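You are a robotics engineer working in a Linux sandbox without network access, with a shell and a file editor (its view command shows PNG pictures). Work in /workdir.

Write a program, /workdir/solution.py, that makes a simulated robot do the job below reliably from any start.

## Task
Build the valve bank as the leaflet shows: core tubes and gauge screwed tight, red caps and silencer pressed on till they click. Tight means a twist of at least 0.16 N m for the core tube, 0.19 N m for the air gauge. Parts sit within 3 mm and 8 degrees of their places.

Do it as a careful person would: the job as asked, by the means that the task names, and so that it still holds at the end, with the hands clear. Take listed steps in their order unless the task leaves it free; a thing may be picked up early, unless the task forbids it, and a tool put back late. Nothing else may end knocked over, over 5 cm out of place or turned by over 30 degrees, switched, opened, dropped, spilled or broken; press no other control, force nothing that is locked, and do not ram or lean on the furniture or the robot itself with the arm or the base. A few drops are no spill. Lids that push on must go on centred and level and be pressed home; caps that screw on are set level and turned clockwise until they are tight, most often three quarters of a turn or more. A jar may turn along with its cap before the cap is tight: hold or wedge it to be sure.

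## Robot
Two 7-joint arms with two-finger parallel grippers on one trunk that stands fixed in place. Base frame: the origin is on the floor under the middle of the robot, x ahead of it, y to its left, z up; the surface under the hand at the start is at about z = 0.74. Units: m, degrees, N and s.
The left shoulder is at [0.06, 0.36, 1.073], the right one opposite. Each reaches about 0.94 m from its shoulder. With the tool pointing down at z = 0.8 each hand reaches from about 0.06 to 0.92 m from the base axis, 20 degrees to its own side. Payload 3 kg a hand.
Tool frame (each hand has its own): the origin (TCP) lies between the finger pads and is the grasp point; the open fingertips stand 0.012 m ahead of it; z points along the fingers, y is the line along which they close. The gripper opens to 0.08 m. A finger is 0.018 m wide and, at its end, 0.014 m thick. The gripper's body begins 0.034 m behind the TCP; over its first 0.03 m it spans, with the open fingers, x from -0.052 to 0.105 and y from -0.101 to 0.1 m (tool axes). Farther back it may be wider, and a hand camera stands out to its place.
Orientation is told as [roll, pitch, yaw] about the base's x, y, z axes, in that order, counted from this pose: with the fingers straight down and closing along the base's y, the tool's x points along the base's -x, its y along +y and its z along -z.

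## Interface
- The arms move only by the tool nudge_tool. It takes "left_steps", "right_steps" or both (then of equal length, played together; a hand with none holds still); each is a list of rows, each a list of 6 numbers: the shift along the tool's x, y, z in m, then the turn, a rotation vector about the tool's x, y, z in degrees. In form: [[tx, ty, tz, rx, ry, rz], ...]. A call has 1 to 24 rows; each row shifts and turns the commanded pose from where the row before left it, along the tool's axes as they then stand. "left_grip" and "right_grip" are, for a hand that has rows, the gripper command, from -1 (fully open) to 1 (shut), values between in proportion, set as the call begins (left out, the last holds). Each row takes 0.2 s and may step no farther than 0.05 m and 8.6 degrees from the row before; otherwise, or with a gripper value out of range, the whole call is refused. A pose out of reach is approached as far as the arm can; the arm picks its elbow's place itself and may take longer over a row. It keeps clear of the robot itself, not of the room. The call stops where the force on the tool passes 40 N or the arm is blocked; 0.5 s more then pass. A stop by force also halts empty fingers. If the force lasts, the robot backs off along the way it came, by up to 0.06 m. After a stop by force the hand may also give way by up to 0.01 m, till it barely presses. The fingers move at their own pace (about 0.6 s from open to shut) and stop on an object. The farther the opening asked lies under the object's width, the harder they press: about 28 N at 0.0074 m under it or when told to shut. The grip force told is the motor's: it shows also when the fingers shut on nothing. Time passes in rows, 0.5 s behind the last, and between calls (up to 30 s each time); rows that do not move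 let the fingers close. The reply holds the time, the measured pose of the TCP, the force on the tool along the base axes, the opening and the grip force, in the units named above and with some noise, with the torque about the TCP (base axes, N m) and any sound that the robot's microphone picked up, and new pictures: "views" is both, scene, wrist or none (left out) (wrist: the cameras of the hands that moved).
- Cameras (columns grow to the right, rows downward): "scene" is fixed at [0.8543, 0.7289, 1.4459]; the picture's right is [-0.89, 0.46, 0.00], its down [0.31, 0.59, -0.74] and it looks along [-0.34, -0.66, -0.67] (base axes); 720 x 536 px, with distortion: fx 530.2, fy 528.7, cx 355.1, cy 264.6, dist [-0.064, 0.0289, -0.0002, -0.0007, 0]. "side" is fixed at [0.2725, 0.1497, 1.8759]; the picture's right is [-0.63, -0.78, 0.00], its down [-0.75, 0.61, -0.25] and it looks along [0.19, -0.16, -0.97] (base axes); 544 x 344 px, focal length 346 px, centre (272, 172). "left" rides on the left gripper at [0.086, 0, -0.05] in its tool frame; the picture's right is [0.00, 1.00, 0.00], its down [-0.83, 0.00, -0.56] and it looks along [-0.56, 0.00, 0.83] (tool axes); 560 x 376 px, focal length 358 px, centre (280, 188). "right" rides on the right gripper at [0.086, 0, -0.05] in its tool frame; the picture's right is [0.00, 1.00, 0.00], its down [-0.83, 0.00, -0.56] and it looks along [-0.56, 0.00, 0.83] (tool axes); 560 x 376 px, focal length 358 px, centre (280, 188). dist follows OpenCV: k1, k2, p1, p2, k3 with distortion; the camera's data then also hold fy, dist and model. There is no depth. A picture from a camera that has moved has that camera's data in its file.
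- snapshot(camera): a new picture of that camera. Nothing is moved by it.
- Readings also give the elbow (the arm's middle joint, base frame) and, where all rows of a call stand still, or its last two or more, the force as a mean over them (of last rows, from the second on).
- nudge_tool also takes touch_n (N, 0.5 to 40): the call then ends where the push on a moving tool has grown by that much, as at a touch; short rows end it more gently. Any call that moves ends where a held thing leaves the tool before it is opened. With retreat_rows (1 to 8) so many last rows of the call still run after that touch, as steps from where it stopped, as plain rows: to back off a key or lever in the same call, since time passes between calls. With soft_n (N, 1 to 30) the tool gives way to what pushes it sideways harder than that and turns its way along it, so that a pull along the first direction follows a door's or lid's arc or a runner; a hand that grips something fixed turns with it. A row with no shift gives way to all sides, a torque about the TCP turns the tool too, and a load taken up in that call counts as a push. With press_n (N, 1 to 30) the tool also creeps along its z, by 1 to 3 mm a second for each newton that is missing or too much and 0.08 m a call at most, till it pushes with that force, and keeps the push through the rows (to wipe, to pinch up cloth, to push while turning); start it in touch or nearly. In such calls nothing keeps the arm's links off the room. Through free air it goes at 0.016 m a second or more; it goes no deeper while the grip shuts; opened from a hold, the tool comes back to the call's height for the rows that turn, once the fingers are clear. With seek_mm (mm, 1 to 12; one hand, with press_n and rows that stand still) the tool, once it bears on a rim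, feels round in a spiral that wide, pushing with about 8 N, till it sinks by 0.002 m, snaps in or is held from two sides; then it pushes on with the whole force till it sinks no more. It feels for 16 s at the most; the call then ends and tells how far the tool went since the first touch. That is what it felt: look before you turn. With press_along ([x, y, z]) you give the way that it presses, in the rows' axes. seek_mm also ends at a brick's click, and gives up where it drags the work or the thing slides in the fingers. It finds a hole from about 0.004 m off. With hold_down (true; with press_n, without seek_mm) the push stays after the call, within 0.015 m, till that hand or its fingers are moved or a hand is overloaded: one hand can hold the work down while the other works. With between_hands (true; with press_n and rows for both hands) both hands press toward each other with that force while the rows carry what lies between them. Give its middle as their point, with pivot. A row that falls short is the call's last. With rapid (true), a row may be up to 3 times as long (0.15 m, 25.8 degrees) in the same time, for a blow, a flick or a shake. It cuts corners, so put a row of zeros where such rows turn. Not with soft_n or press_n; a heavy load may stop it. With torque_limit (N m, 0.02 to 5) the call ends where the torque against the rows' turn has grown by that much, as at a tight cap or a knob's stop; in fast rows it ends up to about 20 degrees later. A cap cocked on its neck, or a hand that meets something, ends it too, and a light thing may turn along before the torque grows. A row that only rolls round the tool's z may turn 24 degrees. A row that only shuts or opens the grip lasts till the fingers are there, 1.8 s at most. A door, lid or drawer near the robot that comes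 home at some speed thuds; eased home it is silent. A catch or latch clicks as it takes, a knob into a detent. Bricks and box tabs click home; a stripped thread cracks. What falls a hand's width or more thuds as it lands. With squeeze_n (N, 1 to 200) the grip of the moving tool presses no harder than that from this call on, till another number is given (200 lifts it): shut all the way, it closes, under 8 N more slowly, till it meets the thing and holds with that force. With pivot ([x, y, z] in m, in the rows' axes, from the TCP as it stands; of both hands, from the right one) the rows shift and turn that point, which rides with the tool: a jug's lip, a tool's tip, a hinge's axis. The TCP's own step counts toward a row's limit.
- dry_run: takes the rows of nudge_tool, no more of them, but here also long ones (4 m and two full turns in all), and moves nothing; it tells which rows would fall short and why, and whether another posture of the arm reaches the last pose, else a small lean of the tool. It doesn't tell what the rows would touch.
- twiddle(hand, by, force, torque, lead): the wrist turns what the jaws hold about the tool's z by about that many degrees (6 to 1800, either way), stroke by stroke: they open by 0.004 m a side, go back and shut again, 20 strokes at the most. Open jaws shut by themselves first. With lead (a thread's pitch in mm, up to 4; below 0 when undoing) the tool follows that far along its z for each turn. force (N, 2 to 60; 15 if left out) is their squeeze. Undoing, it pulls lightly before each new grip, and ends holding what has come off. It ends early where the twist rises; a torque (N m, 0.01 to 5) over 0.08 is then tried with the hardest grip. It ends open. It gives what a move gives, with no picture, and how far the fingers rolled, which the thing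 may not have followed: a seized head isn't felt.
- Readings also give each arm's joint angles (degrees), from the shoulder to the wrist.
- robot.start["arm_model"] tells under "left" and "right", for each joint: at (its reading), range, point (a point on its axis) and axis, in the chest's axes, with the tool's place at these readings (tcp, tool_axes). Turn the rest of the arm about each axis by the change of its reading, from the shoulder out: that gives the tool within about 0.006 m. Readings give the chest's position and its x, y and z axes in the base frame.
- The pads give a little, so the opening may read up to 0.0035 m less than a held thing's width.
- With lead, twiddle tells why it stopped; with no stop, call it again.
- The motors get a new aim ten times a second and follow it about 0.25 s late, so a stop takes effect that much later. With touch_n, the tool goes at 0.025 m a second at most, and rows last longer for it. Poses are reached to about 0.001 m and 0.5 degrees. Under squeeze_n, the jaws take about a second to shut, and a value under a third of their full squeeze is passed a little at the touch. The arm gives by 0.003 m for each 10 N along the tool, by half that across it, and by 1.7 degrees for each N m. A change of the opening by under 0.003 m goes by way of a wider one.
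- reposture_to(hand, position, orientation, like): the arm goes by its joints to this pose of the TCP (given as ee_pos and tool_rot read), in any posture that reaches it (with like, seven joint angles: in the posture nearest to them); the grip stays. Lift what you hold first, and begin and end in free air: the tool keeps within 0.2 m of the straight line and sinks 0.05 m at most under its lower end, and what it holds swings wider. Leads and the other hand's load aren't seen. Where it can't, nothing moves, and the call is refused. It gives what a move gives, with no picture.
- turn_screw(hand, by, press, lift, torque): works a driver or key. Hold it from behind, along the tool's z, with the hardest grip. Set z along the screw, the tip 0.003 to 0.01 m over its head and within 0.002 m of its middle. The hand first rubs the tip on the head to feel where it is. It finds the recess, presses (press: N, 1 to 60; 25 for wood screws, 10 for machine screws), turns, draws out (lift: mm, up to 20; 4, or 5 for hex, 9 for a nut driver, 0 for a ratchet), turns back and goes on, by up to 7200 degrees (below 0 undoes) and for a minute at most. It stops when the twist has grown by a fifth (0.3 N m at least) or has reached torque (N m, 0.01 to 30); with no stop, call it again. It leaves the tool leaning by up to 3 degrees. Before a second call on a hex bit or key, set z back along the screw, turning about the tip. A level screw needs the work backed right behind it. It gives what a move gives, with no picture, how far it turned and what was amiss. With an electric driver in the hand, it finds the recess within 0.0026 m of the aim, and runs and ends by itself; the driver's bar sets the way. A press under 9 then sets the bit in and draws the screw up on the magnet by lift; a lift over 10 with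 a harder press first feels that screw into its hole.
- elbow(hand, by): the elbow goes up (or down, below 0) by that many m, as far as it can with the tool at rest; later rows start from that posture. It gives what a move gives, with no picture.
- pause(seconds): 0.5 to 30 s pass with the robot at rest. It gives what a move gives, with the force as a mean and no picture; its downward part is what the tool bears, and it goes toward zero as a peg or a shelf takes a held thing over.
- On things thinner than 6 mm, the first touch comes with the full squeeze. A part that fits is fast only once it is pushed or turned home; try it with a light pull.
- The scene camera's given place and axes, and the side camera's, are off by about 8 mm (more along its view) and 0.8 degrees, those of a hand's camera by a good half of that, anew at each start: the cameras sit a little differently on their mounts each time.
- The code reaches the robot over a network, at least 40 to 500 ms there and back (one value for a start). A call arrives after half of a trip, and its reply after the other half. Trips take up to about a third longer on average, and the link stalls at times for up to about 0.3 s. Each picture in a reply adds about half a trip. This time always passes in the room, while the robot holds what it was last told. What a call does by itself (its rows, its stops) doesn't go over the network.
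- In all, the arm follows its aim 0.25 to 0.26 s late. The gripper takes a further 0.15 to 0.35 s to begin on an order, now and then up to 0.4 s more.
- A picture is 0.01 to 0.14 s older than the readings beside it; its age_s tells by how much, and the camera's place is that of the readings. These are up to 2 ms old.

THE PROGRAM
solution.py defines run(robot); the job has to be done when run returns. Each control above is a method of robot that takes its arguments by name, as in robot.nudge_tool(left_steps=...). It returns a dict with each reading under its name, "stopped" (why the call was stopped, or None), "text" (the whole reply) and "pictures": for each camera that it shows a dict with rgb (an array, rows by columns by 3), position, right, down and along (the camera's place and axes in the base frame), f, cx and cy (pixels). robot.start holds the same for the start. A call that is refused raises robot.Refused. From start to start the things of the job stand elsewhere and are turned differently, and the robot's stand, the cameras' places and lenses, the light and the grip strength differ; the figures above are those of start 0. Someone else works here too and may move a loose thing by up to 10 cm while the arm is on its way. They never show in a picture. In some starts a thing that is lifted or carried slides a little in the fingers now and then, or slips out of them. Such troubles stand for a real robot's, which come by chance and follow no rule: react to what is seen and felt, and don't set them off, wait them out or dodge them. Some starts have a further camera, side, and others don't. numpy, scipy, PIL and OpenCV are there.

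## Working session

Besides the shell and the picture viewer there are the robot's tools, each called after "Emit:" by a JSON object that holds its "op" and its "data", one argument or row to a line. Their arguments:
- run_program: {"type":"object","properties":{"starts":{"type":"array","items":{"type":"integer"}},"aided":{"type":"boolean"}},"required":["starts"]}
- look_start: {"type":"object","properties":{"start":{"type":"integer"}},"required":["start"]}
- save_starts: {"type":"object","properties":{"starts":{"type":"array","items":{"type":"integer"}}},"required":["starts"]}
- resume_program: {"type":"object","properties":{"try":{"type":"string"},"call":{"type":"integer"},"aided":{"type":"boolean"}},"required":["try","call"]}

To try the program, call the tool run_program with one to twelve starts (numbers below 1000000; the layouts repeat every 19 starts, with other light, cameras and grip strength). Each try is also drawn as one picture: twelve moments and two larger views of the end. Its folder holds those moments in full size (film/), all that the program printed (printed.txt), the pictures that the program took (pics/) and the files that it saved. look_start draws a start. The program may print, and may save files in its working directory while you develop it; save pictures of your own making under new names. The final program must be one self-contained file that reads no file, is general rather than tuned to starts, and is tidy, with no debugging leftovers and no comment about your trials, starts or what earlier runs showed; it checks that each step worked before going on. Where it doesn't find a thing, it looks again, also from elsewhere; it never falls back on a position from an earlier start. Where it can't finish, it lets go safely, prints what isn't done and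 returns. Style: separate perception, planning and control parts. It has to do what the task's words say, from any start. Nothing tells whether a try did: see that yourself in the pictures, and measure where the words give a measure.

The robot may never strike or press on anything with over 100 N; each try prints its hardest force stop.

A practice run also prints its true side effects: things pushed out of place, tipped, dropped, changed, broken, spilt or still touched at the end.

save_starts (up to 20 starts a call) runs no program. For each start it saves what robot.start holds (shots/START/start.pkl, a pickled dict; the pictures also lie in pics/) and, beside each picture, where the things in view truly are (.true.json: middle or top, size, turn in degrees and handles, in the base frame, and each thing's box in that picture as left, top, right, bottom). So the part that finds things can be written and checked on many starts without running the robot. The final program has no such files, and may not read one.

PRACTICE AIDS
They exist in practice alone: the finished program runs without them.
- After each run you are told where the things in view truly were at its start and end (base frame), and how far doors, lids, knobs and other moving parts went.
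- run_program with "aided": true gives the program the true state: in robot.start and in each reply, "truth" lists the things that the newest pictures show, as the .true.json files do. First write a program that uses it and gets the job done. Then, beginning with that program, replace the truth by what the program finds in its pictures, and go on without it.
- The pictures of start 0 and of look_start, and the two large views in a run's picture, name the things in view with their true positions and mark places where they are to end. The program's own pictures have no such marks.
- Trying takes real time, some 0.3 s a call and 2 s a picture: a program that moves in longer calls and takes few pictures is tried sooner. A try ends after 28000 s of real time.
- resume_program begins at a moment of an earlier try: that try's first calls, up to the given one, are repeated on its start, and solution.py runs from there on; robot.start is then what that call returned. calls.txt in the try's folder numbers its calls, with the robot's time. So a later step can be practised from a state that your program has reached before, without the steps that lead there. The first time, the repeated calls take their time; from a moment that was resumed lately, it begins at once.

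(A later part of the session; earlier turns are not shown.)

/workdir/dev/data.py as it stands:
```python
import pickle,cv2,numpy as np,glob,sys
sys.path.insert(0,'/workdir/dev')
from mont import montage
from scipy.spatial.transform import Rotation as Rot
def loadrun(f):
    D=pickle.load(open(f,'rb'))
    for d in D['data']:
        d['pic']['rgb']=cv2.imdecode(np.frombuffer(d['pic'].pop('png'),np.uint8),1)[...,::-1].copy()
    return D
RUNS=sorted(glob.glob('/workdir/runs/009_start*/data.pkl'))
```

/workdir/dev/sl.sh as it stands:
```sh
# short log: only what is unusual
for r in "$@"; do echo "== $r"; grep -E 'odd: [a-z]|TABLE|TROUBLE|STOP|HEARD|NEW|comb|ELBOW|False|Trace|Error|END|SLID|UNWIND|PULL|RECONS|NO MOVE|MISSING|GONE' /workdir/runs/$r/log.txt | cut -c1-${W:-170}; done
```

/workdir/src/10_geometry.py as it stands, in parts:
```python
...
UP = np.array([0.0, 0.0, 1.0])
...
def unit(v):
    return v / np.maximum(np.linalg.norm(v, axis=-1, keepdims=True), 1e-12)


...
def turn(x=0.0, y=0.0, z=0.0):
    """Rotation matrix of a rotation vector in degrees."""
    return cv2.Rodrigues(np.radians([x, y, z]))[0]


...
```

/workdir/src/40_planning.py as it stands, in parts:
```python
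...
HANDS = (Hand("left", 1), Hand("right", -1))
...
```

Emit:
{"op": "run_program", "data": {
  "starts": [115,116,117,118,119,120],
  "aided": true
}}

```text
start 115: the program ran to its end; ended at 1216 s after 710 calls; force stops 0; side effects: none; picture: runs/012_start115/film.png
truly, at the start (base frame, m): valve plunger middle [0.671, 0.334, 0.759], turned 9.0 degrees; valve coil middle [0.455, -0.101, 0.757], turned 166.0 degrees; valve plunger middle [0.723, -0.01, 0.759], turned 16.0 degrees; valve coil middle [0.759, 0.131, 0.757], turned -180.0 degrees; valve plunger middle [0.571, -0.509, 0.759], turned 166.0 degrees; valve coil middle [0.679, -0.14, 0.757], turned 177.0 degrees; valve plunger middle [0.435, -0.246, 0.759], turned -5.0 degrees; valve coil middle [0.42, -0.549, 0.757], turned 35.0 degrees; core tube middle [0.403, 0.099, 0.767], turned 81.0 degrees; coil cap middle [0.733, 0.342, 0.747], turned -160.0 degrees; core tube middle [0.387, 0.284, 0.767], turned 83.0 degrees; coil cap middle [0.762, -0.057, 0.747], turned -117.0 degrees; core tube middle [0.752, -0.364, 0.767], turned -64.0 degrees; coil cap middle [0.52, -0.59, 0.747], turned -91.0 degrees; core tube middle [0.438, -0.307, 0.767], turned 62.0 degrees; coil cap middle [0.643, -0.499, 0.747], turned -27.0 degrees
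truly, at the end (base frame, m): valve coil middle [0.59, -0.09, 0.805], turned -90.0 degrees; valve coil middle [0.59, -0.03, 0.805], turned -90.0 degrees; valve coil middle [0.59, -0.149, 0.805], turned -90.0 degrees; valve coil middle [0.59, -0.21, 0.805], turned -89.0 degrees; core tube middle [0.568, -0.09, 0.803], turned -140.0 degrees; coil cap middle [0.568, -0.03, 0.83], turned 160.0 degrees; core tube middle [0.568, -0.03, 0.803], turned -165.0 degrees; coil cap middle [0.568, -0.09, 0.83], turned -47.0 degrees; core tube middle [0.568, -0.21, 0.803], turned 100.0 degrees; coil cap middle [0.568, -0.21, 0.83], turned -21.0 degrees; core tube middle [0.568, -0.15, 0.803], turned -143.0 degrees; coil cap middle [0.568, -0.15, 0.83], turned 33.0 degrees; air gauge middle [0.568, -0.27, 0.788], turned -64.0 degrees; exhaust silencer middle [0.568, 0.03, 0.786], turned -46.0 degrees; plunger block middle [0.533, -0.44, 0.751], turned -90.0 degrees
Trying again: the core tube is not where it was thought to be.
Trying again: the left arm was held up: stopped in row 4 (left hand): the arm was blocked; the commanded pose is now the measured one.
Trying again: the fingers met something on their way to the silencer.
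The valve bank is built.

start 116: the program ran to its end; ended at 1222 s after 684 calls; force stops 0; side effects: none; picture: runs/012_start116/film.png
truly, at the start (base frame, m): valve plunger middle [0.461, -0.034, 0.759], turned -4.0 degrees; valve coil middle [0.432, 0.296, 0.757], turned 154.0 degrees; valve plunger middle [0.5, -0.034, 0.759], turned -109.0 degrees; valve coil middle [0.694, 0.281, 0.757], turned -66.0 degrees; valve plunger middle [0.597, -0.199, 0.767], turned 158.0 degrees; valve coil middle [0.705, -0.056, 0.757], turned -167.0 degrees; valve plunger middle [0.474, 0.003, 0.759], turned 135.0 degrees; valve coil middle [0.572, -0.505, 0.757], turned 29.0 degrees; core tube middle [0.698, 0.488, 0.767], turned 169.0 degrees; coil cap middle [0.383, 0.05, 0.747], turned 67.0 degrees; core tube middle [0.666, 0.382, 0.767], turned -166.0 degrees; coil cap middle [0.7, 0.087, 0.747], turned -105.0 degrees; core tube middle [0.352, -0.364, 0.767], turned -150.0 degrees; coil cap middle [0.734, -0.296, 0.747], turned -84.0 degrees; core tube middle [0.757, -0.405, 0.767], turned 128.0 degrees; coil cap middle [0.678, -0.162, 0.747], turned -27.0 degrees
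truly, at the end (base frame, m): valve coil middle [0.59, 0.07, 0.805], turned -90.0 degrees; valve coil middle [0.59, 0.01, 0.805], turned -90.0 degrees; valve coil middle [0.59, -0.049, 0.805], turned -90.0 degrees; valve coil middle [0.59, -0.11, 0.805], turned -90.0 degrees; core tube middle [0.568, 0.07, 0.803], turned -94.0 degrees; coil cap middle [0.568, 0.01, 0.83], turned 57.0 degrees; core tube middle [0.568, 0.01, 0.803], turned -73.0 degrees; coil cap middle [0.568, 0.07, 0.83], turned -35.0 degrees; core tube middle [0.568, -0.05, 0.803], turned 15.0 degrees; coil cap middle [0.568, -0.11, 0.83], turned -44.0 degrees; core tube middle [0.568, -0.11, 0.803], turned -77.0 degrees; coil cap middle [0.568, -0.05, 0.83], turned -92.0 degrees; air gauge middle [0.568, -0.17, 0.788], turned -154.0 degrees; exhaust silencer middle [0.568, 0.13, 0.786], turned -33.0 degrees; plunger block middle [0.533, -0.34, 0.751], turned -90.0 degrees; plunger block middle [0.533, 0.3, 0.751], turned -90.0 degrees
The valve bank is built.

start 117: the program ran to its end; ended at 1501 s after 714 calls; force stops 0; side effects: none; picture: runs/012_start117/film.png
truly, at the start (base frame, m): valve plunger middle [0.473, 0.219, 0.759], turned 99.0 degrees; valve coil middle [0.616, 0.339, 0.757], turned -119.0 degrees; valve plunger middle [0.481, 0.278, 0.759], turned -17.0 degrees; valve coil middle [0.397, 0.38, 0.757], turned -131.0 degrees; valve plunger middle [0.48, 0.024, 0.759], turned -59.0 degrees; valve coil middle [0.405, -0.086, 0.757], turned 105.0 degrees; valve plunger middle [0.46, -0.426, 0.759], turned -143.0 degrees; valve coil middle [0.615, -0.389, 0.757], turned 84.0 degrees; core tube middle [0.72, 0.2, 0.767], turned -69.0 degrees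; coil cap middle [0.826, 0.383, 0.747], turned 117.0 degrees; core tube middle [0.669, 0.502, 0.767], turned -74.0 degrees; coil cap middle [0.718, 0.303, 0.747], turned 95.0 degrees; core tube middle [0.699, 0.024, 0.767], turned -41.0 degrees; coil cap middle [0.694, -0.345, 0.747], turned -54.0 degrees; core tube middle [0.702, -0.13, 0.767], turned 105.0 degrees; coil cap middle [0.809, -0.288, 0.747], turned -9.0 degrees
truly, at the end (base frame, m): valve plunger middle [0.568, 0.01, 0.787], turned 84.0 degrees; valve coil middle [0.59, 0.01, 0.805], turned -90.0 degrees; valve plunger middle [0.568, 0.07, 0.787], turned -69.0 degrees; valve coil middle [0.59, 0.07, 0.805], turned -90.0 degrees; valve plunger middle [0.568, -0.05, 0.787], turned -75.0 degrees; valve coil middle [0.59, -0.05, 0.805], turned -91.0 degrees; valve coil middle [0.59, -0.11, 0.805], turned -90.0 degrees; core tube middle [0.568, 0.01, 0.803], turned 46.0 degrees; coil cap middle [0.568, 0.07, 0.83], turned 67.0 degrees; core tube middle [0.568, 0.07, 0.803], turned 26.0 degrees; coil cap middle [0.568, 0.01, 0.83], turned 55.0 degrees; core tube middle [0.568, -0.05, 0.803], turned 84.0 degrees; coil cap middle [0.568, -0.11, 0.83], turned -15.0 degrees; coil cap middle [0.568, -0.05, 0.83], turned 32.0 degrees; air gauge middle [0.568, -0.17, 0.788], turned 150.0 degrees; exhaust silencer middle [0.568, 0.13, 0.786], turned -21.0 degrees
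Trying again: the coil is not where it was thought to be.
The valve bank is built.

start 118: the program ran to its end; ended at 1072 s after 687 calls; force stops 0; side effects: none; picture: runs/012_start118/film.png
truly, at the start (base frame, m): valve plunger middle [0.675, 0.411, 0.759], turned -25.0 degrees; valve coil middle [0.71, 0.158, 0.757], turned -29.0 degrees; valve plunger middle [0.609, 0.308, 0.759], turned 87.0 degrees; valve coil middle [0.746, 0.311, 0.757], turned 16.0 degrees; valve plunger middle [0.441, -0.116, 0.759], turned -28.0 degrees; valve coil middle [0.477, 0.096, 0.757], turned -148.0 degrees; valve plunger middle [0.436, -0.249, 0.759], turned 95.0 degrees; valve coil middle [0.465, -0.024, 0.757], turned 138.0 degrees; core tube middle [0.395, 0.375, 0.767], turned 129.0 degrees; coil cap middle [0.791, 0.437, 0.747], turned -16.0 degrees; core tube middle [0.58, 0.584, 0.767], turned -91.0 degrees; coil cap middle [0.685, 0.453, 0.747], turned -49.0 degrees; core tube middle [0.758, 0.079, 0.767], turned -86.0 degrees; coil cap middle [0.541, -0.395, 0.747], turned -13.0 degrees; core tube middle [0.728, 0.02, 0.767], turned -21.0 degrees; coil cap middle [0.788, -0.187, 0.747], turned -11.0 degrees
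truly, at the end (base frame, m): valve plunger middle [0.568, 0.17, 0.787], turned -45.0 degrees; valve coil middle [0.59, 0.11, 0.805], turned -90.0 degrees; valve coil middle [0.59, 0.17, 0.805], turned -90.0 degrees; valve plunger middle [0.568, 0.05, 0.787], turned -3.0 degrees; valve coil middle [0.59, 0.05, 0.805], turned -90.0 degrees; valve plunger middle [0.568, -0.01, 0.787], turned 109.0 degrees; valve coil middle [0.59, -0.01, 0.805], turned -90.0 degrees; core tube middle [0.568, 0.11, 0.803], turned -124.0 degrees; coil cap middle [0.568, 0.11, 0.83], turned -65.0 degrees; core tube middle [0.568, 0.17, 0.803], turned -1.0 degrees; coil cap middle [0.568, 0.17, 0.83], turned -99.0 degrees; core tube middle [0.568, 0.05, 0.803], turned 13.0 degrees; coil cap middle [0.568, -0.01, 0.83], turned 37.0 degrees; core tube middle [0.568, -0.01, 0.803], turned 104.0 degrees; coil cap middle [0.568, 0.05, 0.83], turned 18.0 degrees; air gauge middle [0.568, -0.07, 0.788], turned 6.0 degrees
The valve bank is built.

start 119: the program ran to its end; ended at 1322 s after 712 calls; force stops 0; side effects: none; picture: runs/012_start119/film.png
truly, at the start (base frame, m): valve plunger middle [0.533, 0.106, 0.767], turned -155.0 degrees; valve coil middle [0.649, 0.488, 0.757], turned -47.0 degrees; valve plunger middle [0.496, 0.198, 0.759], turned 0.0 degrees; valve coil middle [0.692, 0.098, 0.757], turned 47.0 degrees; valve plunger middle [0.44, -0.138, 0.759], turned -137.0 degrees; valve coil middle [0.516, -0.523, 0.757], turned 156.0 degrees; valve plunger middle [0.476, -0.428, 0.759], turned 111.0 degrees; valve coil middle [0.699, -0.294, 0.757], turned -56.0 degrees; core tube middle [0.742, 0.438, 0.767], turned -47.0 degrees; coil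 cap middle [0.6, 0.301, 0.747], turned 28.0 degrees; core tube middle [0.433, 0.271, 0.767], turned -13.0 degrees; coil cap middle [0.66, 0.204, 0.747], turned 63.0 degrees; core tube middle [0.592, -0.486, 0.767], turned 120.0 degrees; coil cap middle [0.68, -0.176, 0.747], turned -120.0 degrees; core tube middle [0.619, -0.359, 0.767], turned 125.0 degrees; coil cap middle [0.437, -0.097, 0.747], turned -79.0 degrees
truly, at the end (base frame, m): valve plunger middle [0.568, 0.01, 0.787], turned 140.0 degrees; valve coil middle [0.59, 0.07, 0.805], turned -90.0 degrees; valve plunger middle [0.568, 0.07, 0.787], turned 4.0 degrees; valve coil middle [0.59, 0.01, 0.805], turned -90.0 degrees; valve plunger middle [0.568, -0.05, 0.787], turned -141.0 degrees; valve coil middle [0.59, -0.11, 0.805], turned -90.0 degrees; valve plunger middle [0.568, -0.11, 0.787], turned 146.0 degrees; valve coil middle [0.59, -0.05, 0.805], turned -90.0 degrees; core tube middle [0.568, 0.07, 0.803], turned 62.0 degrees; coil cap middle [0.568, 0.07, 0.83], turned -22.0 degrees; core tube middle [0.568, 0.01, 0.803], turned 101.0 degrees; coil cap middle [0.568, 0.01, 0.83], turned -17.0 degrees; core tube middle [0.568, -0.11, 0.803], turned -67.0 degrees; coil cap middle [0.568, -0.11, 0.83], turned -170.0 degrees; core tube middle [0.568, -0.05, 0.803], turned -35.0 degrees; coil cap middle [0.568, -0.05, 0.83], turned -69.0 degrees
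Trying again: the core tube is not where it was thought to be.
The valve bank is built.

start 120: the program ran to its end; ended at 1317 s after 775 calls; force stops 0; side effects: none; picture: runs/012_start120/film.png
truly, at the start (base frame, m): valve plunger middle [0.75, 0.151, 0.759], turned 98.0 degrees; valve coil middle [0.62, 0.196, 0.757], turned 5.0 degrees; valve plunger middle [0.681, 0.011, 0.759], turned 122.0 degrees; valve coil middle [0.593, 0.378, 0.757], turned -87.0 degrees; valve plunger middle [0.667, -0.409, 0.759], turned 30.0 degrees; valve coil middle [0.453, -0.583, 0.757], turned -73.0 degrees; valve plunger middle [0.682, -0.577, 0.759], turned 162.0 degrees; valve coil middle [0.676, -0.346, 0.757], turned 68.0 degrees; core tube middle [0.703, 0.077, 0.767], turned -83.0 degrees; coil cap middle [0.853, 0.227, 0.747], turned 98.0 degrees; core tube middle [0.764, 0.198, 0.767], turned 173.0 degrees; coil cap middle [0.589, 0.292, 0.747], turned -78.0 degrees; core tube middle [0.655, -0.484, 0.767], turned -135.0 degrees; coil cap middle [0.685, -0.224, 0.747], turned -67.0 degrees; core tube middle [0.46, -0.191, 0.767], turned -44.0 degrees; coil cap middle [0.48, -0.258, 0.747], turned -82.0 degrees
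truly, at the end (base frame, m): valve plunger middle [0.568, 0.02, 0.787], turned 75.0 degrees; valve coil middle [0.59, -0.04, 0.805], turned -90.0 degrees; valve coil middle [0.59, 0.021, 0.805], turned -90.0 degrees; valve plunger middle [0.568, -0.1, 0.787], turned 65.0 degrees; valve coil middle [0.59, -0.16, 0.805], turned -90.0 degrees; valve plunger middle [0.568, -0.16, 0.787], turned -169.0 degrees; valve coil middle [0.59, -0.1, 0.805], turned -90.0 degrees; core tube middle [0.568, -0.04, 0.803], turned 41.0 degrees; coil cap middle [0.568, -0.04, 0.83], turned 57.0 degrees; core tube middle [0.568, 0.02, 0.803], turned -35.0 degrees; coil cap middle [0.568, 0.02, 0.83], turned -149.0 degrees; core tube middle [0.568, -0.16, 0.803], turned 39.0 degrees; coil cap middle [0.568, -0.1, 0.83], turned -107.0 degrees; coil cap middle [0.568, -0.16, 0.83], turned -52.0 degrees; air gauge middle [0.568, -0.22, 0.788], turned 54.0 degrees; exhaust silencer middle [0.568, 0.08, 0.786], turned 56.0 degrees
Trying again: the left arm was held up: stopped in row 8 (left hand): the held thing left the tool; the commanded pose is now the measured one.
Trying again: the core tube is not where it was thought to be.
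The valve bank is built.
```

```bash
cd /workdir; W=200 sh dev/sl.sh 012_start115 012_start116 012_start117 012_start118 012_start119 012_start120; cat runs/012_*/log.txt | grep check | awk '{k=$5; for(i=1;i<=NF;i++) if($i=="broad") print k,$(i+1),$(i-1)}' | sort -k1,1 -k2,2n | awk '{n[$1]++; if(n[$1]<=4) s[$1]=s[$1]" "$2"/"$3; m[$1]=$2} END{for(k in s) print k,n[k],s[k],"max",m[k]}'
```

```text
== 012_start115
 380 #231   GONE core tube(0.4031 0.0987 0.7668) t0 s0.81 
 380 #231   TROUBLE in aim the core tube is not where it was thought to be
 385 #236   NEW core tube(0.3437 0.0183 0.7668) t0 s0.83 TRUE d=(-0.7 -0.3 0.2) tilt 0 yaw 66.0
 823 #499   hand v58 SLID (-0.5 -0.0 -1.1) (0 4 0) s-1.00 gap 0.03 TRUE d=(-1.4 -0.6 2.9) tilt 1 yaw -90.0
 946 #554 MOVE coil(0.6788 -0.1404 0.7562) t0 s0.85 right [0.680 -0.141 0.769 y-3 p15] o0.080 -> [0.430 0.002 0.769 y90 p15] TABLE c3.4 
 994 #580   hand v69 SLID (-1.1 -0.0 -0.3) (0 4 0) s-1.00 gap 0.0298 TRUE d=(-0.3 0.2 3.0) tilt 0 yaw -90.0
1163 #679   STOP stopped in row 4 (left hand): the arm was blocked; the commanded pose is now the measured one
1164 #679   TROUBLE in aim the left arm was held up: stopped in row 4 (left hand): the arm was blocked; the commanded pose is now the measured one
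1165 #681   STOP stopped in row 3 (left hand): the arm was blocked (forearm on something outside); the commanded pose is now the measured one
1173 #686   STOP stopped in row 9 (left hand): the arm was blocked (forearm on something outside); the commanded pose is now the measured one
1175 #686   TROUBLE in take the fingers met something on their way to the silencer
1206 #708   STOP stopped in row 13 (left hand): the arm was blocked (forearm on something outside); the commanded pose is now the measured one
1210 #709   STOP stopped in row 1 (left hand): the arm was blocked (forearm on something outside); the commanded pose is now the measured one
1216 #710   UNWIND left 
1216 #710 END cpu 92
== 012_start116
 780 #437   hand v53 SLID (-0.0 -0.0 1.3) (0 -0 -0) s0.53 gap 0.0406 
1222 #684 END cpu 73
== 012_start117
1160 #560   GONE coil(0.4053 -0.0865 0.7562) t0 s0.90 
1160 #560   NEW coil(0.4768 -0.0760 0.7562) t0 s0.87 TRUE d=(0.2 0.0 0.8) tilt 0 yaw 101.0
1160 #560   TROUBLE in aim the coil is not where it was thought to be
1501 #714 END cpu 89
== 012_start118
1072 #687 END cpu 70
== 012_start119
 350 #185   GONE core tube(0.6189 -0.3594 0.7668) t0 s0.80 
 350 #185   NEW core tube(0.5814 -0.4190 0.7668) t0 s0.84 TRUE d=(-0.4 0.0 0.2) tilt 0 yaw 117.0
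 350 #185   TROUBLE in aim the core tube is not where it was thought to be
1313 #708   HEARD ['heard: pop']
1322 #712 END cpu 91
== 012_start120
 616 #384   STOP stopped in row 8 (left hand): the held thing left the tool; the commanded pose is now the measured one
 619 #384   TROUBLE in carry the left arm was held up: stopped in row 8 (left hand): the held thing left the tool; the commanded pose is now the measured one
 625 #390   NEW core tube(0.8162 0.2438 0.7519) t100 s0.89 TRUE d=(0.8 0.2 0.1) tilt 101 yaw 118.0
 625 #391 MOVE core tube(0.8162 0.2438 0.7519) t100 s0.89 left [0.817 0.244 0.758 y-51 p0] o0.071 -> [0.430 0.001 0.758 y-30 p0] TABLE c5.7 cpu 7
 658 #405 MOVE core tube(0.4308 -0.0012 0.7519) t99 s1.03 left [0.433 0.002 0.757 y-120 p-15] o0.033 -> [0.428 -0.004 0.774 y-120 p67] TABLE c7.9 
 700 #425   TROUBLE in aim the core tube is not where it was thought to be
1227 #717 MOVE cap(0.8537 0.2271 0.7470) t0 s1.01 left [0.853 0.228 0.756 y-50 p-15] o0.040 -> [0.430 0.002 0.756 y-90 p-15] TABLE c4.3 
1317 #775 END cpu 89
core 24  1.03/1.00 1.04/1.00 1.06/1.00 1.06/1.00 max 1.16
cap 24  1.08/1.00 1.09/1.00 1.09/1.00 1.12/1.00 max 1.21
air 6  1.18/1.00 1.24/1.00 1.25/1.00 1.26/1.00 max 1.29
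plunger 24  0.82/0.52 0.83/0.50 0.88/0.52 0.89/0.52 max 1.09
silencer 6  1.13/0.95 1.15/0.95 1.15/0.95 1.16/0.95 max 1.18
coil 24  0.90/0.96 0.94/0.96 0.98/0.96 0.98/0.96 max 1.14
```

View /workdir/runs/012_start120/film.png

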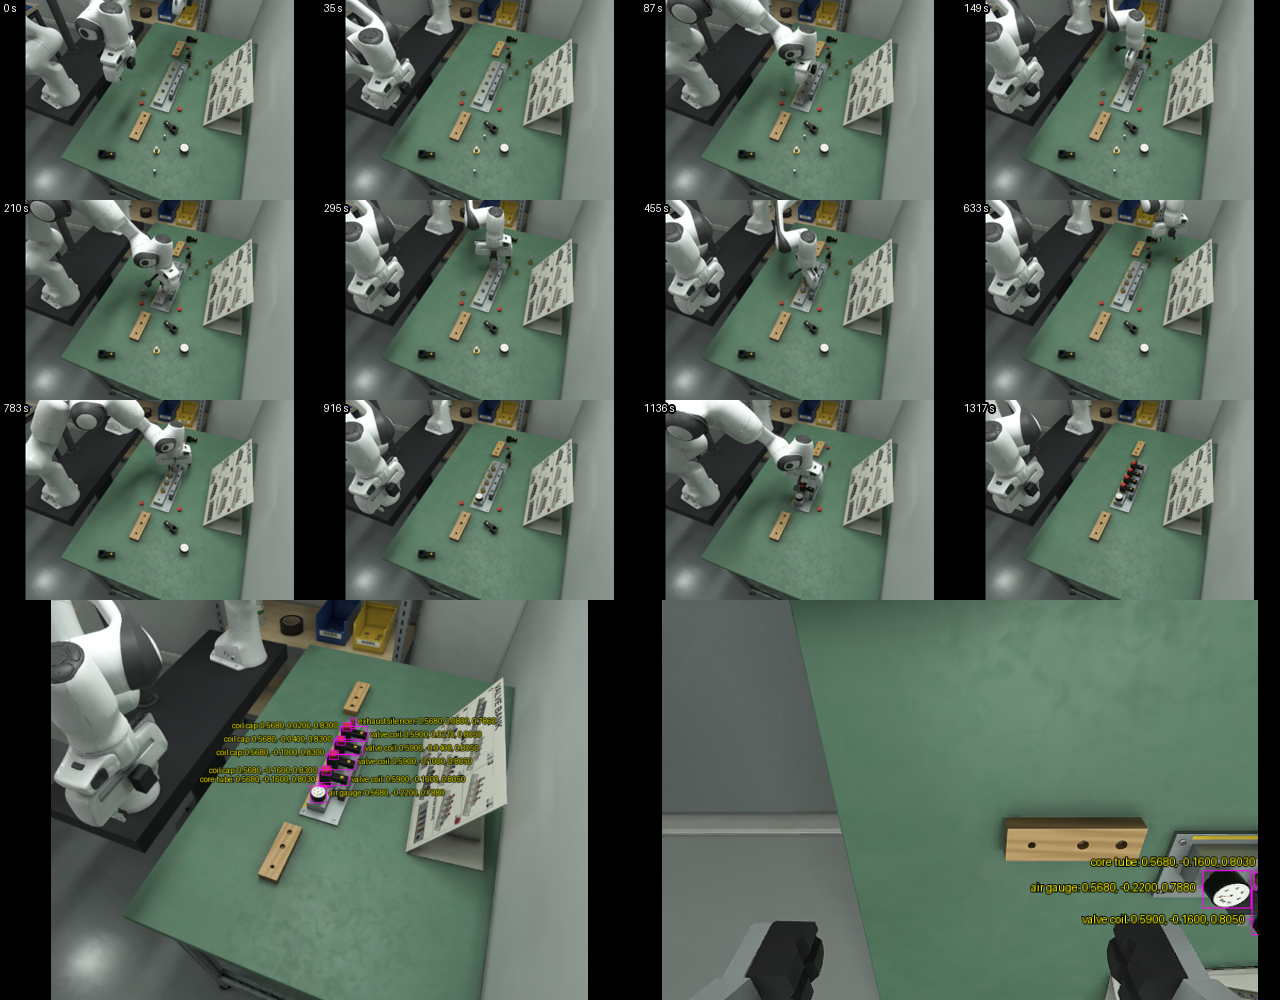

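```bash
cd /workdir && grep -E '^(69[7-9]|70[0-9]|71[0-2]) ' runs/012_start119/replies.txt | sed -E 's/ el=.*q=\[[^]]*\]//; s/T=\[[^]]*\]//' | cut -c1-260; tail -8 runs/012_start119/log.txt | cut -c1-200
```

```text
697 t=1296.6 left n=12 {'touch_n': 6} p=[0.7287 0.1831 0.7816] r=[0.1 0.2 -60.1] F=[0.4 0.0 -0.3]  gap=0.0308 gf=0.0 
698 t=1297.8 left n=2 {} p=[0.7261 0.1864 0.7831] r=[-0.1 -0.5 -60.1] F=[-0.2 -0.2 0.4]  gap=0.0308 gf=0.0 
699 t=1299.2 left n=1 {'squeeze_n': 200 'left_grip': 1.0} p=[0.7262 0.1864 0.7832] r=[-0.1 -0.5 -59.6] F=[-0.3 -0.3 -1.1]  gap=0.0145 gf=26.0 
700 t=1302.9 left n=14 {} p=[0.5672 0.1317 0.8388] r=[-0.1 -0.1 -74.7] F=[0.1 -0.2 -0.6]  gap=0.0144 gf=26.1 
701 t=1303.9 left n=1 {'views': 'wrist'} p=[0.5674 0.1317 0.8389] r=[-0.1 -0.1 -74.6] F=[0.3 0.2 -0.7]  gap=0.0144 gf=25.6 
702 t=1305.5 left n=3 {} p=[0.5676 0.1305 0.8231] r=[-0.1 -0.1 -74.6] F=[0.3 0.2 -0.2]  gap=0.0144 gf=26.4 
703 t=1306.7 left n=2 {} p=[0.5676 0.1307 0.823] r=[-0.1 -0.1 -75.2] F=[-0.5 0.5 -0.5]  gap=0.0144 gf=26.1 
704 t=1307.9 left n=2 {} p=[0.5671 0.13 0.8229] r=[-0.1 -0.1 -75.2] F=[0.3 -0.5 -0.5]  gap=0.0144 gf=25.7 
705 t=1309.1 left n=2 {} p=[0.5678 0.1295 0.8239] r=[-0.1 -0.1 -75.1] F=[0.4 0.2 -0.6]  gap=0.0144 gf=25.6 
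706 t=1310.3 left n=2 {} p=[0.5686 0.1302 0.8227] r=[0.3 0.2 -74.6] F=[-0.2 0.0 -1.3]  gap=0.0144 gf=26.0 
707 t=1313.1 left n=10 {'touch_n': 4} p=[0.568 0.1301 0.8073] r=[-0.1 0.0 -74.6] F=[-2.9 2.5 -0.9]  gap=0.0144 gf=25.7 heard: snap | stopped in row 10 (left hand): the force on the tool changed by as much as was asked; the commanded pose now lies on the row's 
708 t=1314.5 left n=1 {'squeeze_n': 200 'left_grip': 0.22499999999999998} p=[0.5689 0.1293 0.8084] r=[-0.1 0.0 -75.1] F=[-0.8 0.0 -0.1]  gap=0.0314 gf=0.0 heard: pop
709 t=1316.1 left n=4 {} p=[0.5681 0.129 0.8674] r=[-0.1 0.0 -75.1] F=[0.4 0.3 0.3]  gap=0.0314 gf=0.1 
710 t=1317.2 left n=1 {'views': 'wrist'} p=[0.5681 0.1289 0.8673] r=[-0.1 0.0 -75.1] F=[-0.9 -0.2 0.4]  gap=0.0314 gf=0.0 
711 dry left {'stopped': None, 'every row is in reach': ''} every row is in reach
712 t=1321.5 left n=14 {'squeeze_n': 200 'left_grip': -1.0} p=[0.3305 0.521 1.0496] r=[-0.1 -0.3 -0.3] F=[-0.1 0.4 0.3]  gap=0.0796 gf=0.1 
1287 #693 MOVE silencer(0.7263 0.1864 0.7615) t0 s0.85 left [0.726 0.186 0.783 y-60 p0] o0.031 -> [0.568 0.130 0.807 y-75 p0] seat c-1.0 
1292 #695   aim v80 corr (-0.2 -0.2) s0.80 
1304 #701   hand v81  s0.64 gap 0.0144 
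1313 #707   in foot 24.3  
1313 #708   HEARD ['heard: pop']
1317 #710   check v82 silencer  share 0.95 broad 1.17 col 0.87 edge 0.73 
1322 #712 FINAL []
1322 #712 END cpu 91
```

```bash
cd /workdir && grep ' left n=' runs/012_start115/replies.txt | sed -E 's/ n=.* p=/ p=/; s/F=.*el=/el=/' | awk 'NR%14==0 || $1>660 && $1<690 || $1>705' | cut -c1-170
```

```text
23 t=26.3 left p=[0.5209 0.4188 1.0012] r=[-0.1 0.0 -99.9] el=1.3969 q=[-46.4 -11.3 38.8 139.6 9.2 49.7 -114.1] 
89 t=118.8 left p=[0.5768 -0.0636 0.8651] r=[-0.2 0.1 0.2] el=1.203 q=[-91.8 -58.4 118.1 95.7 57.6 63.3 8.7] 
104 t=174.5 left p=[0.568 -0.0292 0.8045] r=[0.1 -0.2 -75.1] el=1.2206 q=[-98.4 -53.3 130.6 102.7 52.6 50.0 -68.2] 
242 t=394.5 left p=[0.3878 0.2841 0.7745] r=[0.0 -0.1 -60.1] el=1.3474 q=[-115.9 -19.3 144.1 158.8 65.0 12.4 -94.8] 
256 t=418.5 left p=[0.5676 -0.0295 0.8135] r=[0.1 0.1 147.4] el=1.2723 q=[-126.6 -38.1 163.4 106.0 16.8 38.1 -185.8] 
270 t=441.4 left p=[0.5675 -0.0296 0.8115] r=[0.1 0.2 147.4] el=1.2584 q=[-114.1 -42.0 149.8 105.0 30.9 41.1 -194.4] 
284 t=461.5 left p=[0.5674 -0.0304 0.8105] r=[-0.1 -0.2 47.7] el=1.1757 q=[-89.0 -64.9 116.5 101.3 67.3 61.2 49.3] 
298 t=478.2 left p=[0.5683 -0.0286 0.7971] r=[0.4 -0.1 -57.2] el=1.202 q=[-95.6 -57.4 126.9 102.0 57.7 52.3 -52.4] 
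313 t=502.4 left p=[0.5684 -0.0903 0.8603] r=[-0.1 0.1 45.1] el=1.1784 q=[-88.8 -64.6 113.6 92.3 63.6 67.7 54.7] 
327 t=524.9 left p=[0.5679 -0.0898 0.8138] r=[0.1 -0.1 43.7] el=1.1549 q=[-90.0 -68.9 116.0 91.4 67.3 65.2 52.3] 
341 t=549.6 left p=[0.5682 -0.0898 0.8111] r=[0.0 0.2 143.3] el=1.2264 q=[-109.2 -49.3 145.8 94.4 35.3 47.4 -195.3] 
355 t=567.4 left p=[0.5686 -0.09 0.8014] r=[-0.1 0.2 -63.9] el=1.1704 q=[-94.8 -63.3 124.8 91.4 59.2 58.8 -52.8] 
520 t=869.6 left p=[0.7592 0.1523 0.7651] r=[0.1 0.0 -89.6] el=1.1434 q=[-134.8 -66.1 139.4 75.5 46.4 55.2 -94.5] 
634 t=1091.7 left p=[0.7334 0.3383 0.8119] r=[-0.4 -0.1 -50.3] el=1.2239 q=[-32.1 51.2 39.8 95.0 -40.5 49.5 -25.7] 
648 t=1113.9 left p=[0.568 -0.0299 0.8361] r=[0.0 0.1 -89.9] el=1.2406 q=[-6.6 48.9 49.7 103.4 -47.6 51.3 -24.3] heard: snap
679 t=1164.4 left p=[0.3905 0.4863 0.9957] r=[-0.7 0.5 -9.7] el=1.2514 q=[-134.2 62.3 116.0 153.9 -54.4 76.0 11.7] the left forearm leant on something, up to 44 N | stops
680 t=1165.3 left p=[0.3907 0.4863 0.9955] r=[-0.7 0.5 -9.8] el=1.2514 q=[-134.2 62.3 115.9 153.9 -54.4 76.0 11.7] the left forearm leant on something, up to 21 N | stops
681 t=1167.2 left p=[0.3916 0.4861 1.0068] r=[-0.7 0.5 -9.9] el=1.2688 q=[-136.3 59.4 118.9 153.4 -50.7 74.8 9.5] the left forearm leant on something, up to 30 N | stops 
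683 t=1170.6 left p=[0.5674 0.3737 0.8428] r=[0.0 -0.1 -69.8] el=1.2228 q=[-76.8 57.0 74.6 129.9 -71.2 58.7 -26.6] stops so far: 2
684 t=1171.4 left p=[0.5673 0.3738 0.8428] r=[0.0 -0.1 -69.8] el=1.2261 q=[-76.9 57.1 74.7 130.0 -71.2 58.6 -26.6] stops so far: 2
685 t=1172.7 left p=[0.5677 0.3747 0.8378] r=[0.0 -0.1 -69.8] el=1.2248 q=[-76.5 57.3 73.9 129.7 -71.7 58.2 -26.5] stops so far: 2
686 t=1175.1 left p=[0.5681 0.3766 0.8056] r=[0.3 0.4 -70.0] el=1.2095 q=[-73.7 59.2 69.2 128.6 -75.9 56.3 -25.0] the left forearm leant on something, up to 44 N | hardes
687 t=1176.0 left p=[0.5682 0.3765 0.8056] r=[0.3 0.4 -70.0] el=1.2095 q=[-73.7 59.2 69.2 128.6 -75.9 56.3 -25.0] the left forearm leant on something, up to 5 N | hardest
688 t=1177.6 left p=[0.5679 0.3761 0.865] r=[0.3 0.3 -70.0] el=1.2381 q=[-78.7 55.6 77.9 130.3 -68.9 60.3 -27.8] the left forearm leant on something, up to 5 N | hardest 
690 t=1181.0 left p=[0.5685 0.3743 0.8426] r=[-0.2 0.0 -10.0] el=1.2587 q=[-73.9 49.4 70.6 130.4 -64.9 52.0 30.4] hardest press of base, trunk or arm so far: 42 N | stops
704 t=1203.7 left p=[0.5685 0.0305 0.8084] r=[-0.1 0.1 -75.0] el=1.1739 q=[-26.1 65.0 66.4 108.8 -71.1 61.4 -2.5] hardest press of base, trunk or arm so far: 42 N | stops
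706 t=1206.0 left p=[0.5693 0.0305 0.8671] r=[-0.1 0.1 -75.0] el=1.2031 q=[-29.0 60.9 72.1 109.8 -66.2 65.4 -4.1] hardest press of base, trunk or arm so far: 42 N | stops
708 t=1210.3 left p=[0.3843 0.4031 1.0055] r=[0.5 0.0 -18.1] el=1.26 q=[-128.4 62.2 122.8 158.4 -50.7 75.2 14.9] the left forearm leant on something, up to 59 N | hardest
709 t=1211.0 left p=[0.3849 0.4019 1.0048] r=[0.1 -0.3 -18.4] el=1.2396 q=[-125.9 66.1 121.1 158.3 -53.2 78.1 16.9] the left forearm leant on something, up to 52 N | hard
710 t=1216.0 left p=[0.33 0.5198 1.05] r=[-0.3 -0.1 -0.2] el=1.362 q=[-30.4 -42.4 -0.4 160.1 0.1 62.5 -30.9] the left forearm leant on something, up to 16 N | hardest pre
```

```bash
cd /workdir && cat > dev/sw.py <<'E'
import re,sys,numpy as np
exec(open('/workdir/dev/lib.py').read())
def rz(a): return turn(z=a)
def rows(run):
    for l in open(f'/workdir/runs/{run}/replies.txt'):
        m=re.match(r'(\d+) t=(\S+) (\w+) n=(\d+) (\{.*?\}) p=\[(.*?)\] r=\[(.*?)\].* el=(\S+) q=\[(.*?)\]',l)
        if m:
            p,r,q=[np.array(m.group(k).split(),float) for k in (6,7,9)]; h=HANDS[m.group(3)=='right']
            R=rz(q[0])@turn(y=q[1])@rz(q[2]); el=h.shoulder+R@[0.0825,0,0.316]; n=R[:,1]
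            wr=el+R@turn(y=q[3])@[-0.0825,0,0.384]; ax=unit(wr-h.shoulder); side=unit(np.cross(UP,ax)); up=np.cross(ax,side); e=el-h.shoulder
            yield int(m.group(1)),h,p,r,q,el,float(m.group(8)),np.degrees(np.arctan2(e@side,e@up))*h.side,m.group(5),int(m.group(4))
if __name__=='__main__':
  for run in sys.argv[1:]:
    L=list(rows(run)); print(run,'elbow err %.3f'%max(abs(x[5][2]-x[6]) for x in L))
    for h in HANDS:
        S=[x for x in L if x[1] is h]; print(' ',h.name,'min y*side %.2f'%min(x[5][1]*h.side for x in S),'min x %.2f'%min(x[5][0] for x in S),' '.join('%d'%x[7] for x in S[::10]))
E
python dev/sw.py 012_start115 012_start116 012_start118 012_start119 012_start120; python - <<'E'
exec(open('/workdir/dev/sw.py').read().split("if __name__")[0])
for x in rows('012_start115'):
    if x[0] in (648,651,652,653,654,655,679,683,686,708): print(x[0],x[1].name,x[2],x[3][2],x[5].round(2),round(x[7]))
E
grep -E '^707 ' runs/012_start119/replies.txt | sed 's/.*heard/heard/'; grep -E '^679 ' runs/012_start115/replies.txt | sed 's/.*q=//'
```

```text
012_start115 elbow err 0.005
  left min y*side 0.10 min x -0.15 1 -9 30 41 37 21 12 10 53 54 51 42 26 56 57 57 55 47 37 44 -29 -35 -54 -57 -56
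  right min y*side 0.22 min x -0.15 11 2 24 4 9 4 10 20 14 20 -3 21 -3 21 8 9 20 -2 21 19 13 5 -4 -4 18 -4 7 2 3 6 17 11 16 7 5 13 11 11 9 29 30
012_start116 elbow err 0.005
  left min y*side 0.16 min x -0.15 -13 0 -46 -32 -32 -28 -37 -36 -39 -32 -23 -23 -56 -24 -31 -33 -20 -51 -17 -20 -35 35 50 55 21 52 43 43 38 14 -37 -22 -21 -21 -20
  right min y*side 0.19 min x -0.11 11 2 31 5 3 0 -8 16 -8 6 2 7 0 16 -8 15 15 15 5 4 1 6 4 0 19 1 1 3 3
012_start118 elbow err 0.005
  left min y*side 0.06 min x -0.15 -10 -1 -44 -25 -31 -27 -26 -24 -31 -60 -37 -57 -52 -17 -17 -31 -17 30 14 49 45 30 51 54 21 55 44 53 56 23 24 57 57 44 31 17 42 19 -56 -59 -59 -59 -63 -62
  right min y*side 0.18 min x -0.15 17 0 29 0 4 -1 14 14 14 14 14 3 7 13 15 36 20 35 58 59
012_start119 elbow err 0.004
  left min y*side 0.15 min x -0.15 -11 -1 -48 -9 -16 -15 -30 -28 -14 -14 -14 -48 -18 -28 -25 -12 -47 -47 -47 -27 -29 -20 -27 -67 -63 -43 -51 -41 -51 -45 -45 -41 -37
  right min y*side 0.18 min x -0.15 13 1 26 0 7 2 6 0 11 -10 13 -10 11 4 -3 12 13 -14 11 2 -4 -12 10 11 -11 1 -3 5 5 -7 -6 -19 -16
012_start120 elbow err 0.005
  left min y*side 0.32 min x -0.14 -17 0 -45 -22 -22 -21 -17 -26 -7 -7 -7 -7 -21 -20 -21 -6 -6 -6 -20 -20 -20 -18 -28 -21 4 1 -4 -16 -10 -22 14 -24 -14 -19 -14 -14
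  right min y*side 0.18 min x -0.10 14 1 23 5 10 9 7 7 2 17 -4 19 15 8 5 6 -8 -8 22 13 8 0 -8 -8 13 -8 4 4 25 3 11 9 18 24 16 15
648 left [ 0.568  -0.0299  0.8361] -89.9 [0.34 0.39 1.24] -35
651 left [ 0.5695 -0.0295  0.8922] -89.9 [0.32 0.38 1.27] -34
653 left [0.3306 0.5233 1.0462] -0.3 [-0.15  0.16  1.22] -67
655 right [ 0.7599 -0.0546  0.8121] 20.4 [ 0.37 -0.3   1.15] 30
679 left [0.3905 0.4863 0.9957] -9.7 [-0.07  0.12  1.25] -60
683 left [0.5674 0.3737 0.8428] -69.8 [0.2  0.11 1.23] -54
686 left [0.5681 0.3766 0.8056] -70.0 [0.21 0.11 1.21] -54
708 left [0.3843 0.4031 1.0055] -18.1 [-0.05  0.11  1.26] -57
heard: snap | stopped in row 10 (left hand): the force on the tool changed by as much as was asked; the commanded pose now lies on the row's line, as far along as the tool got
[-134.2 62.3 116.0 153.9 -54.4 76.0 11.7] the left forearm leant on something, up to 44 N | stops so far: 1 | stopped in row 4 (left hand): the arm was blocked; the commanded pose is now the measured one
```

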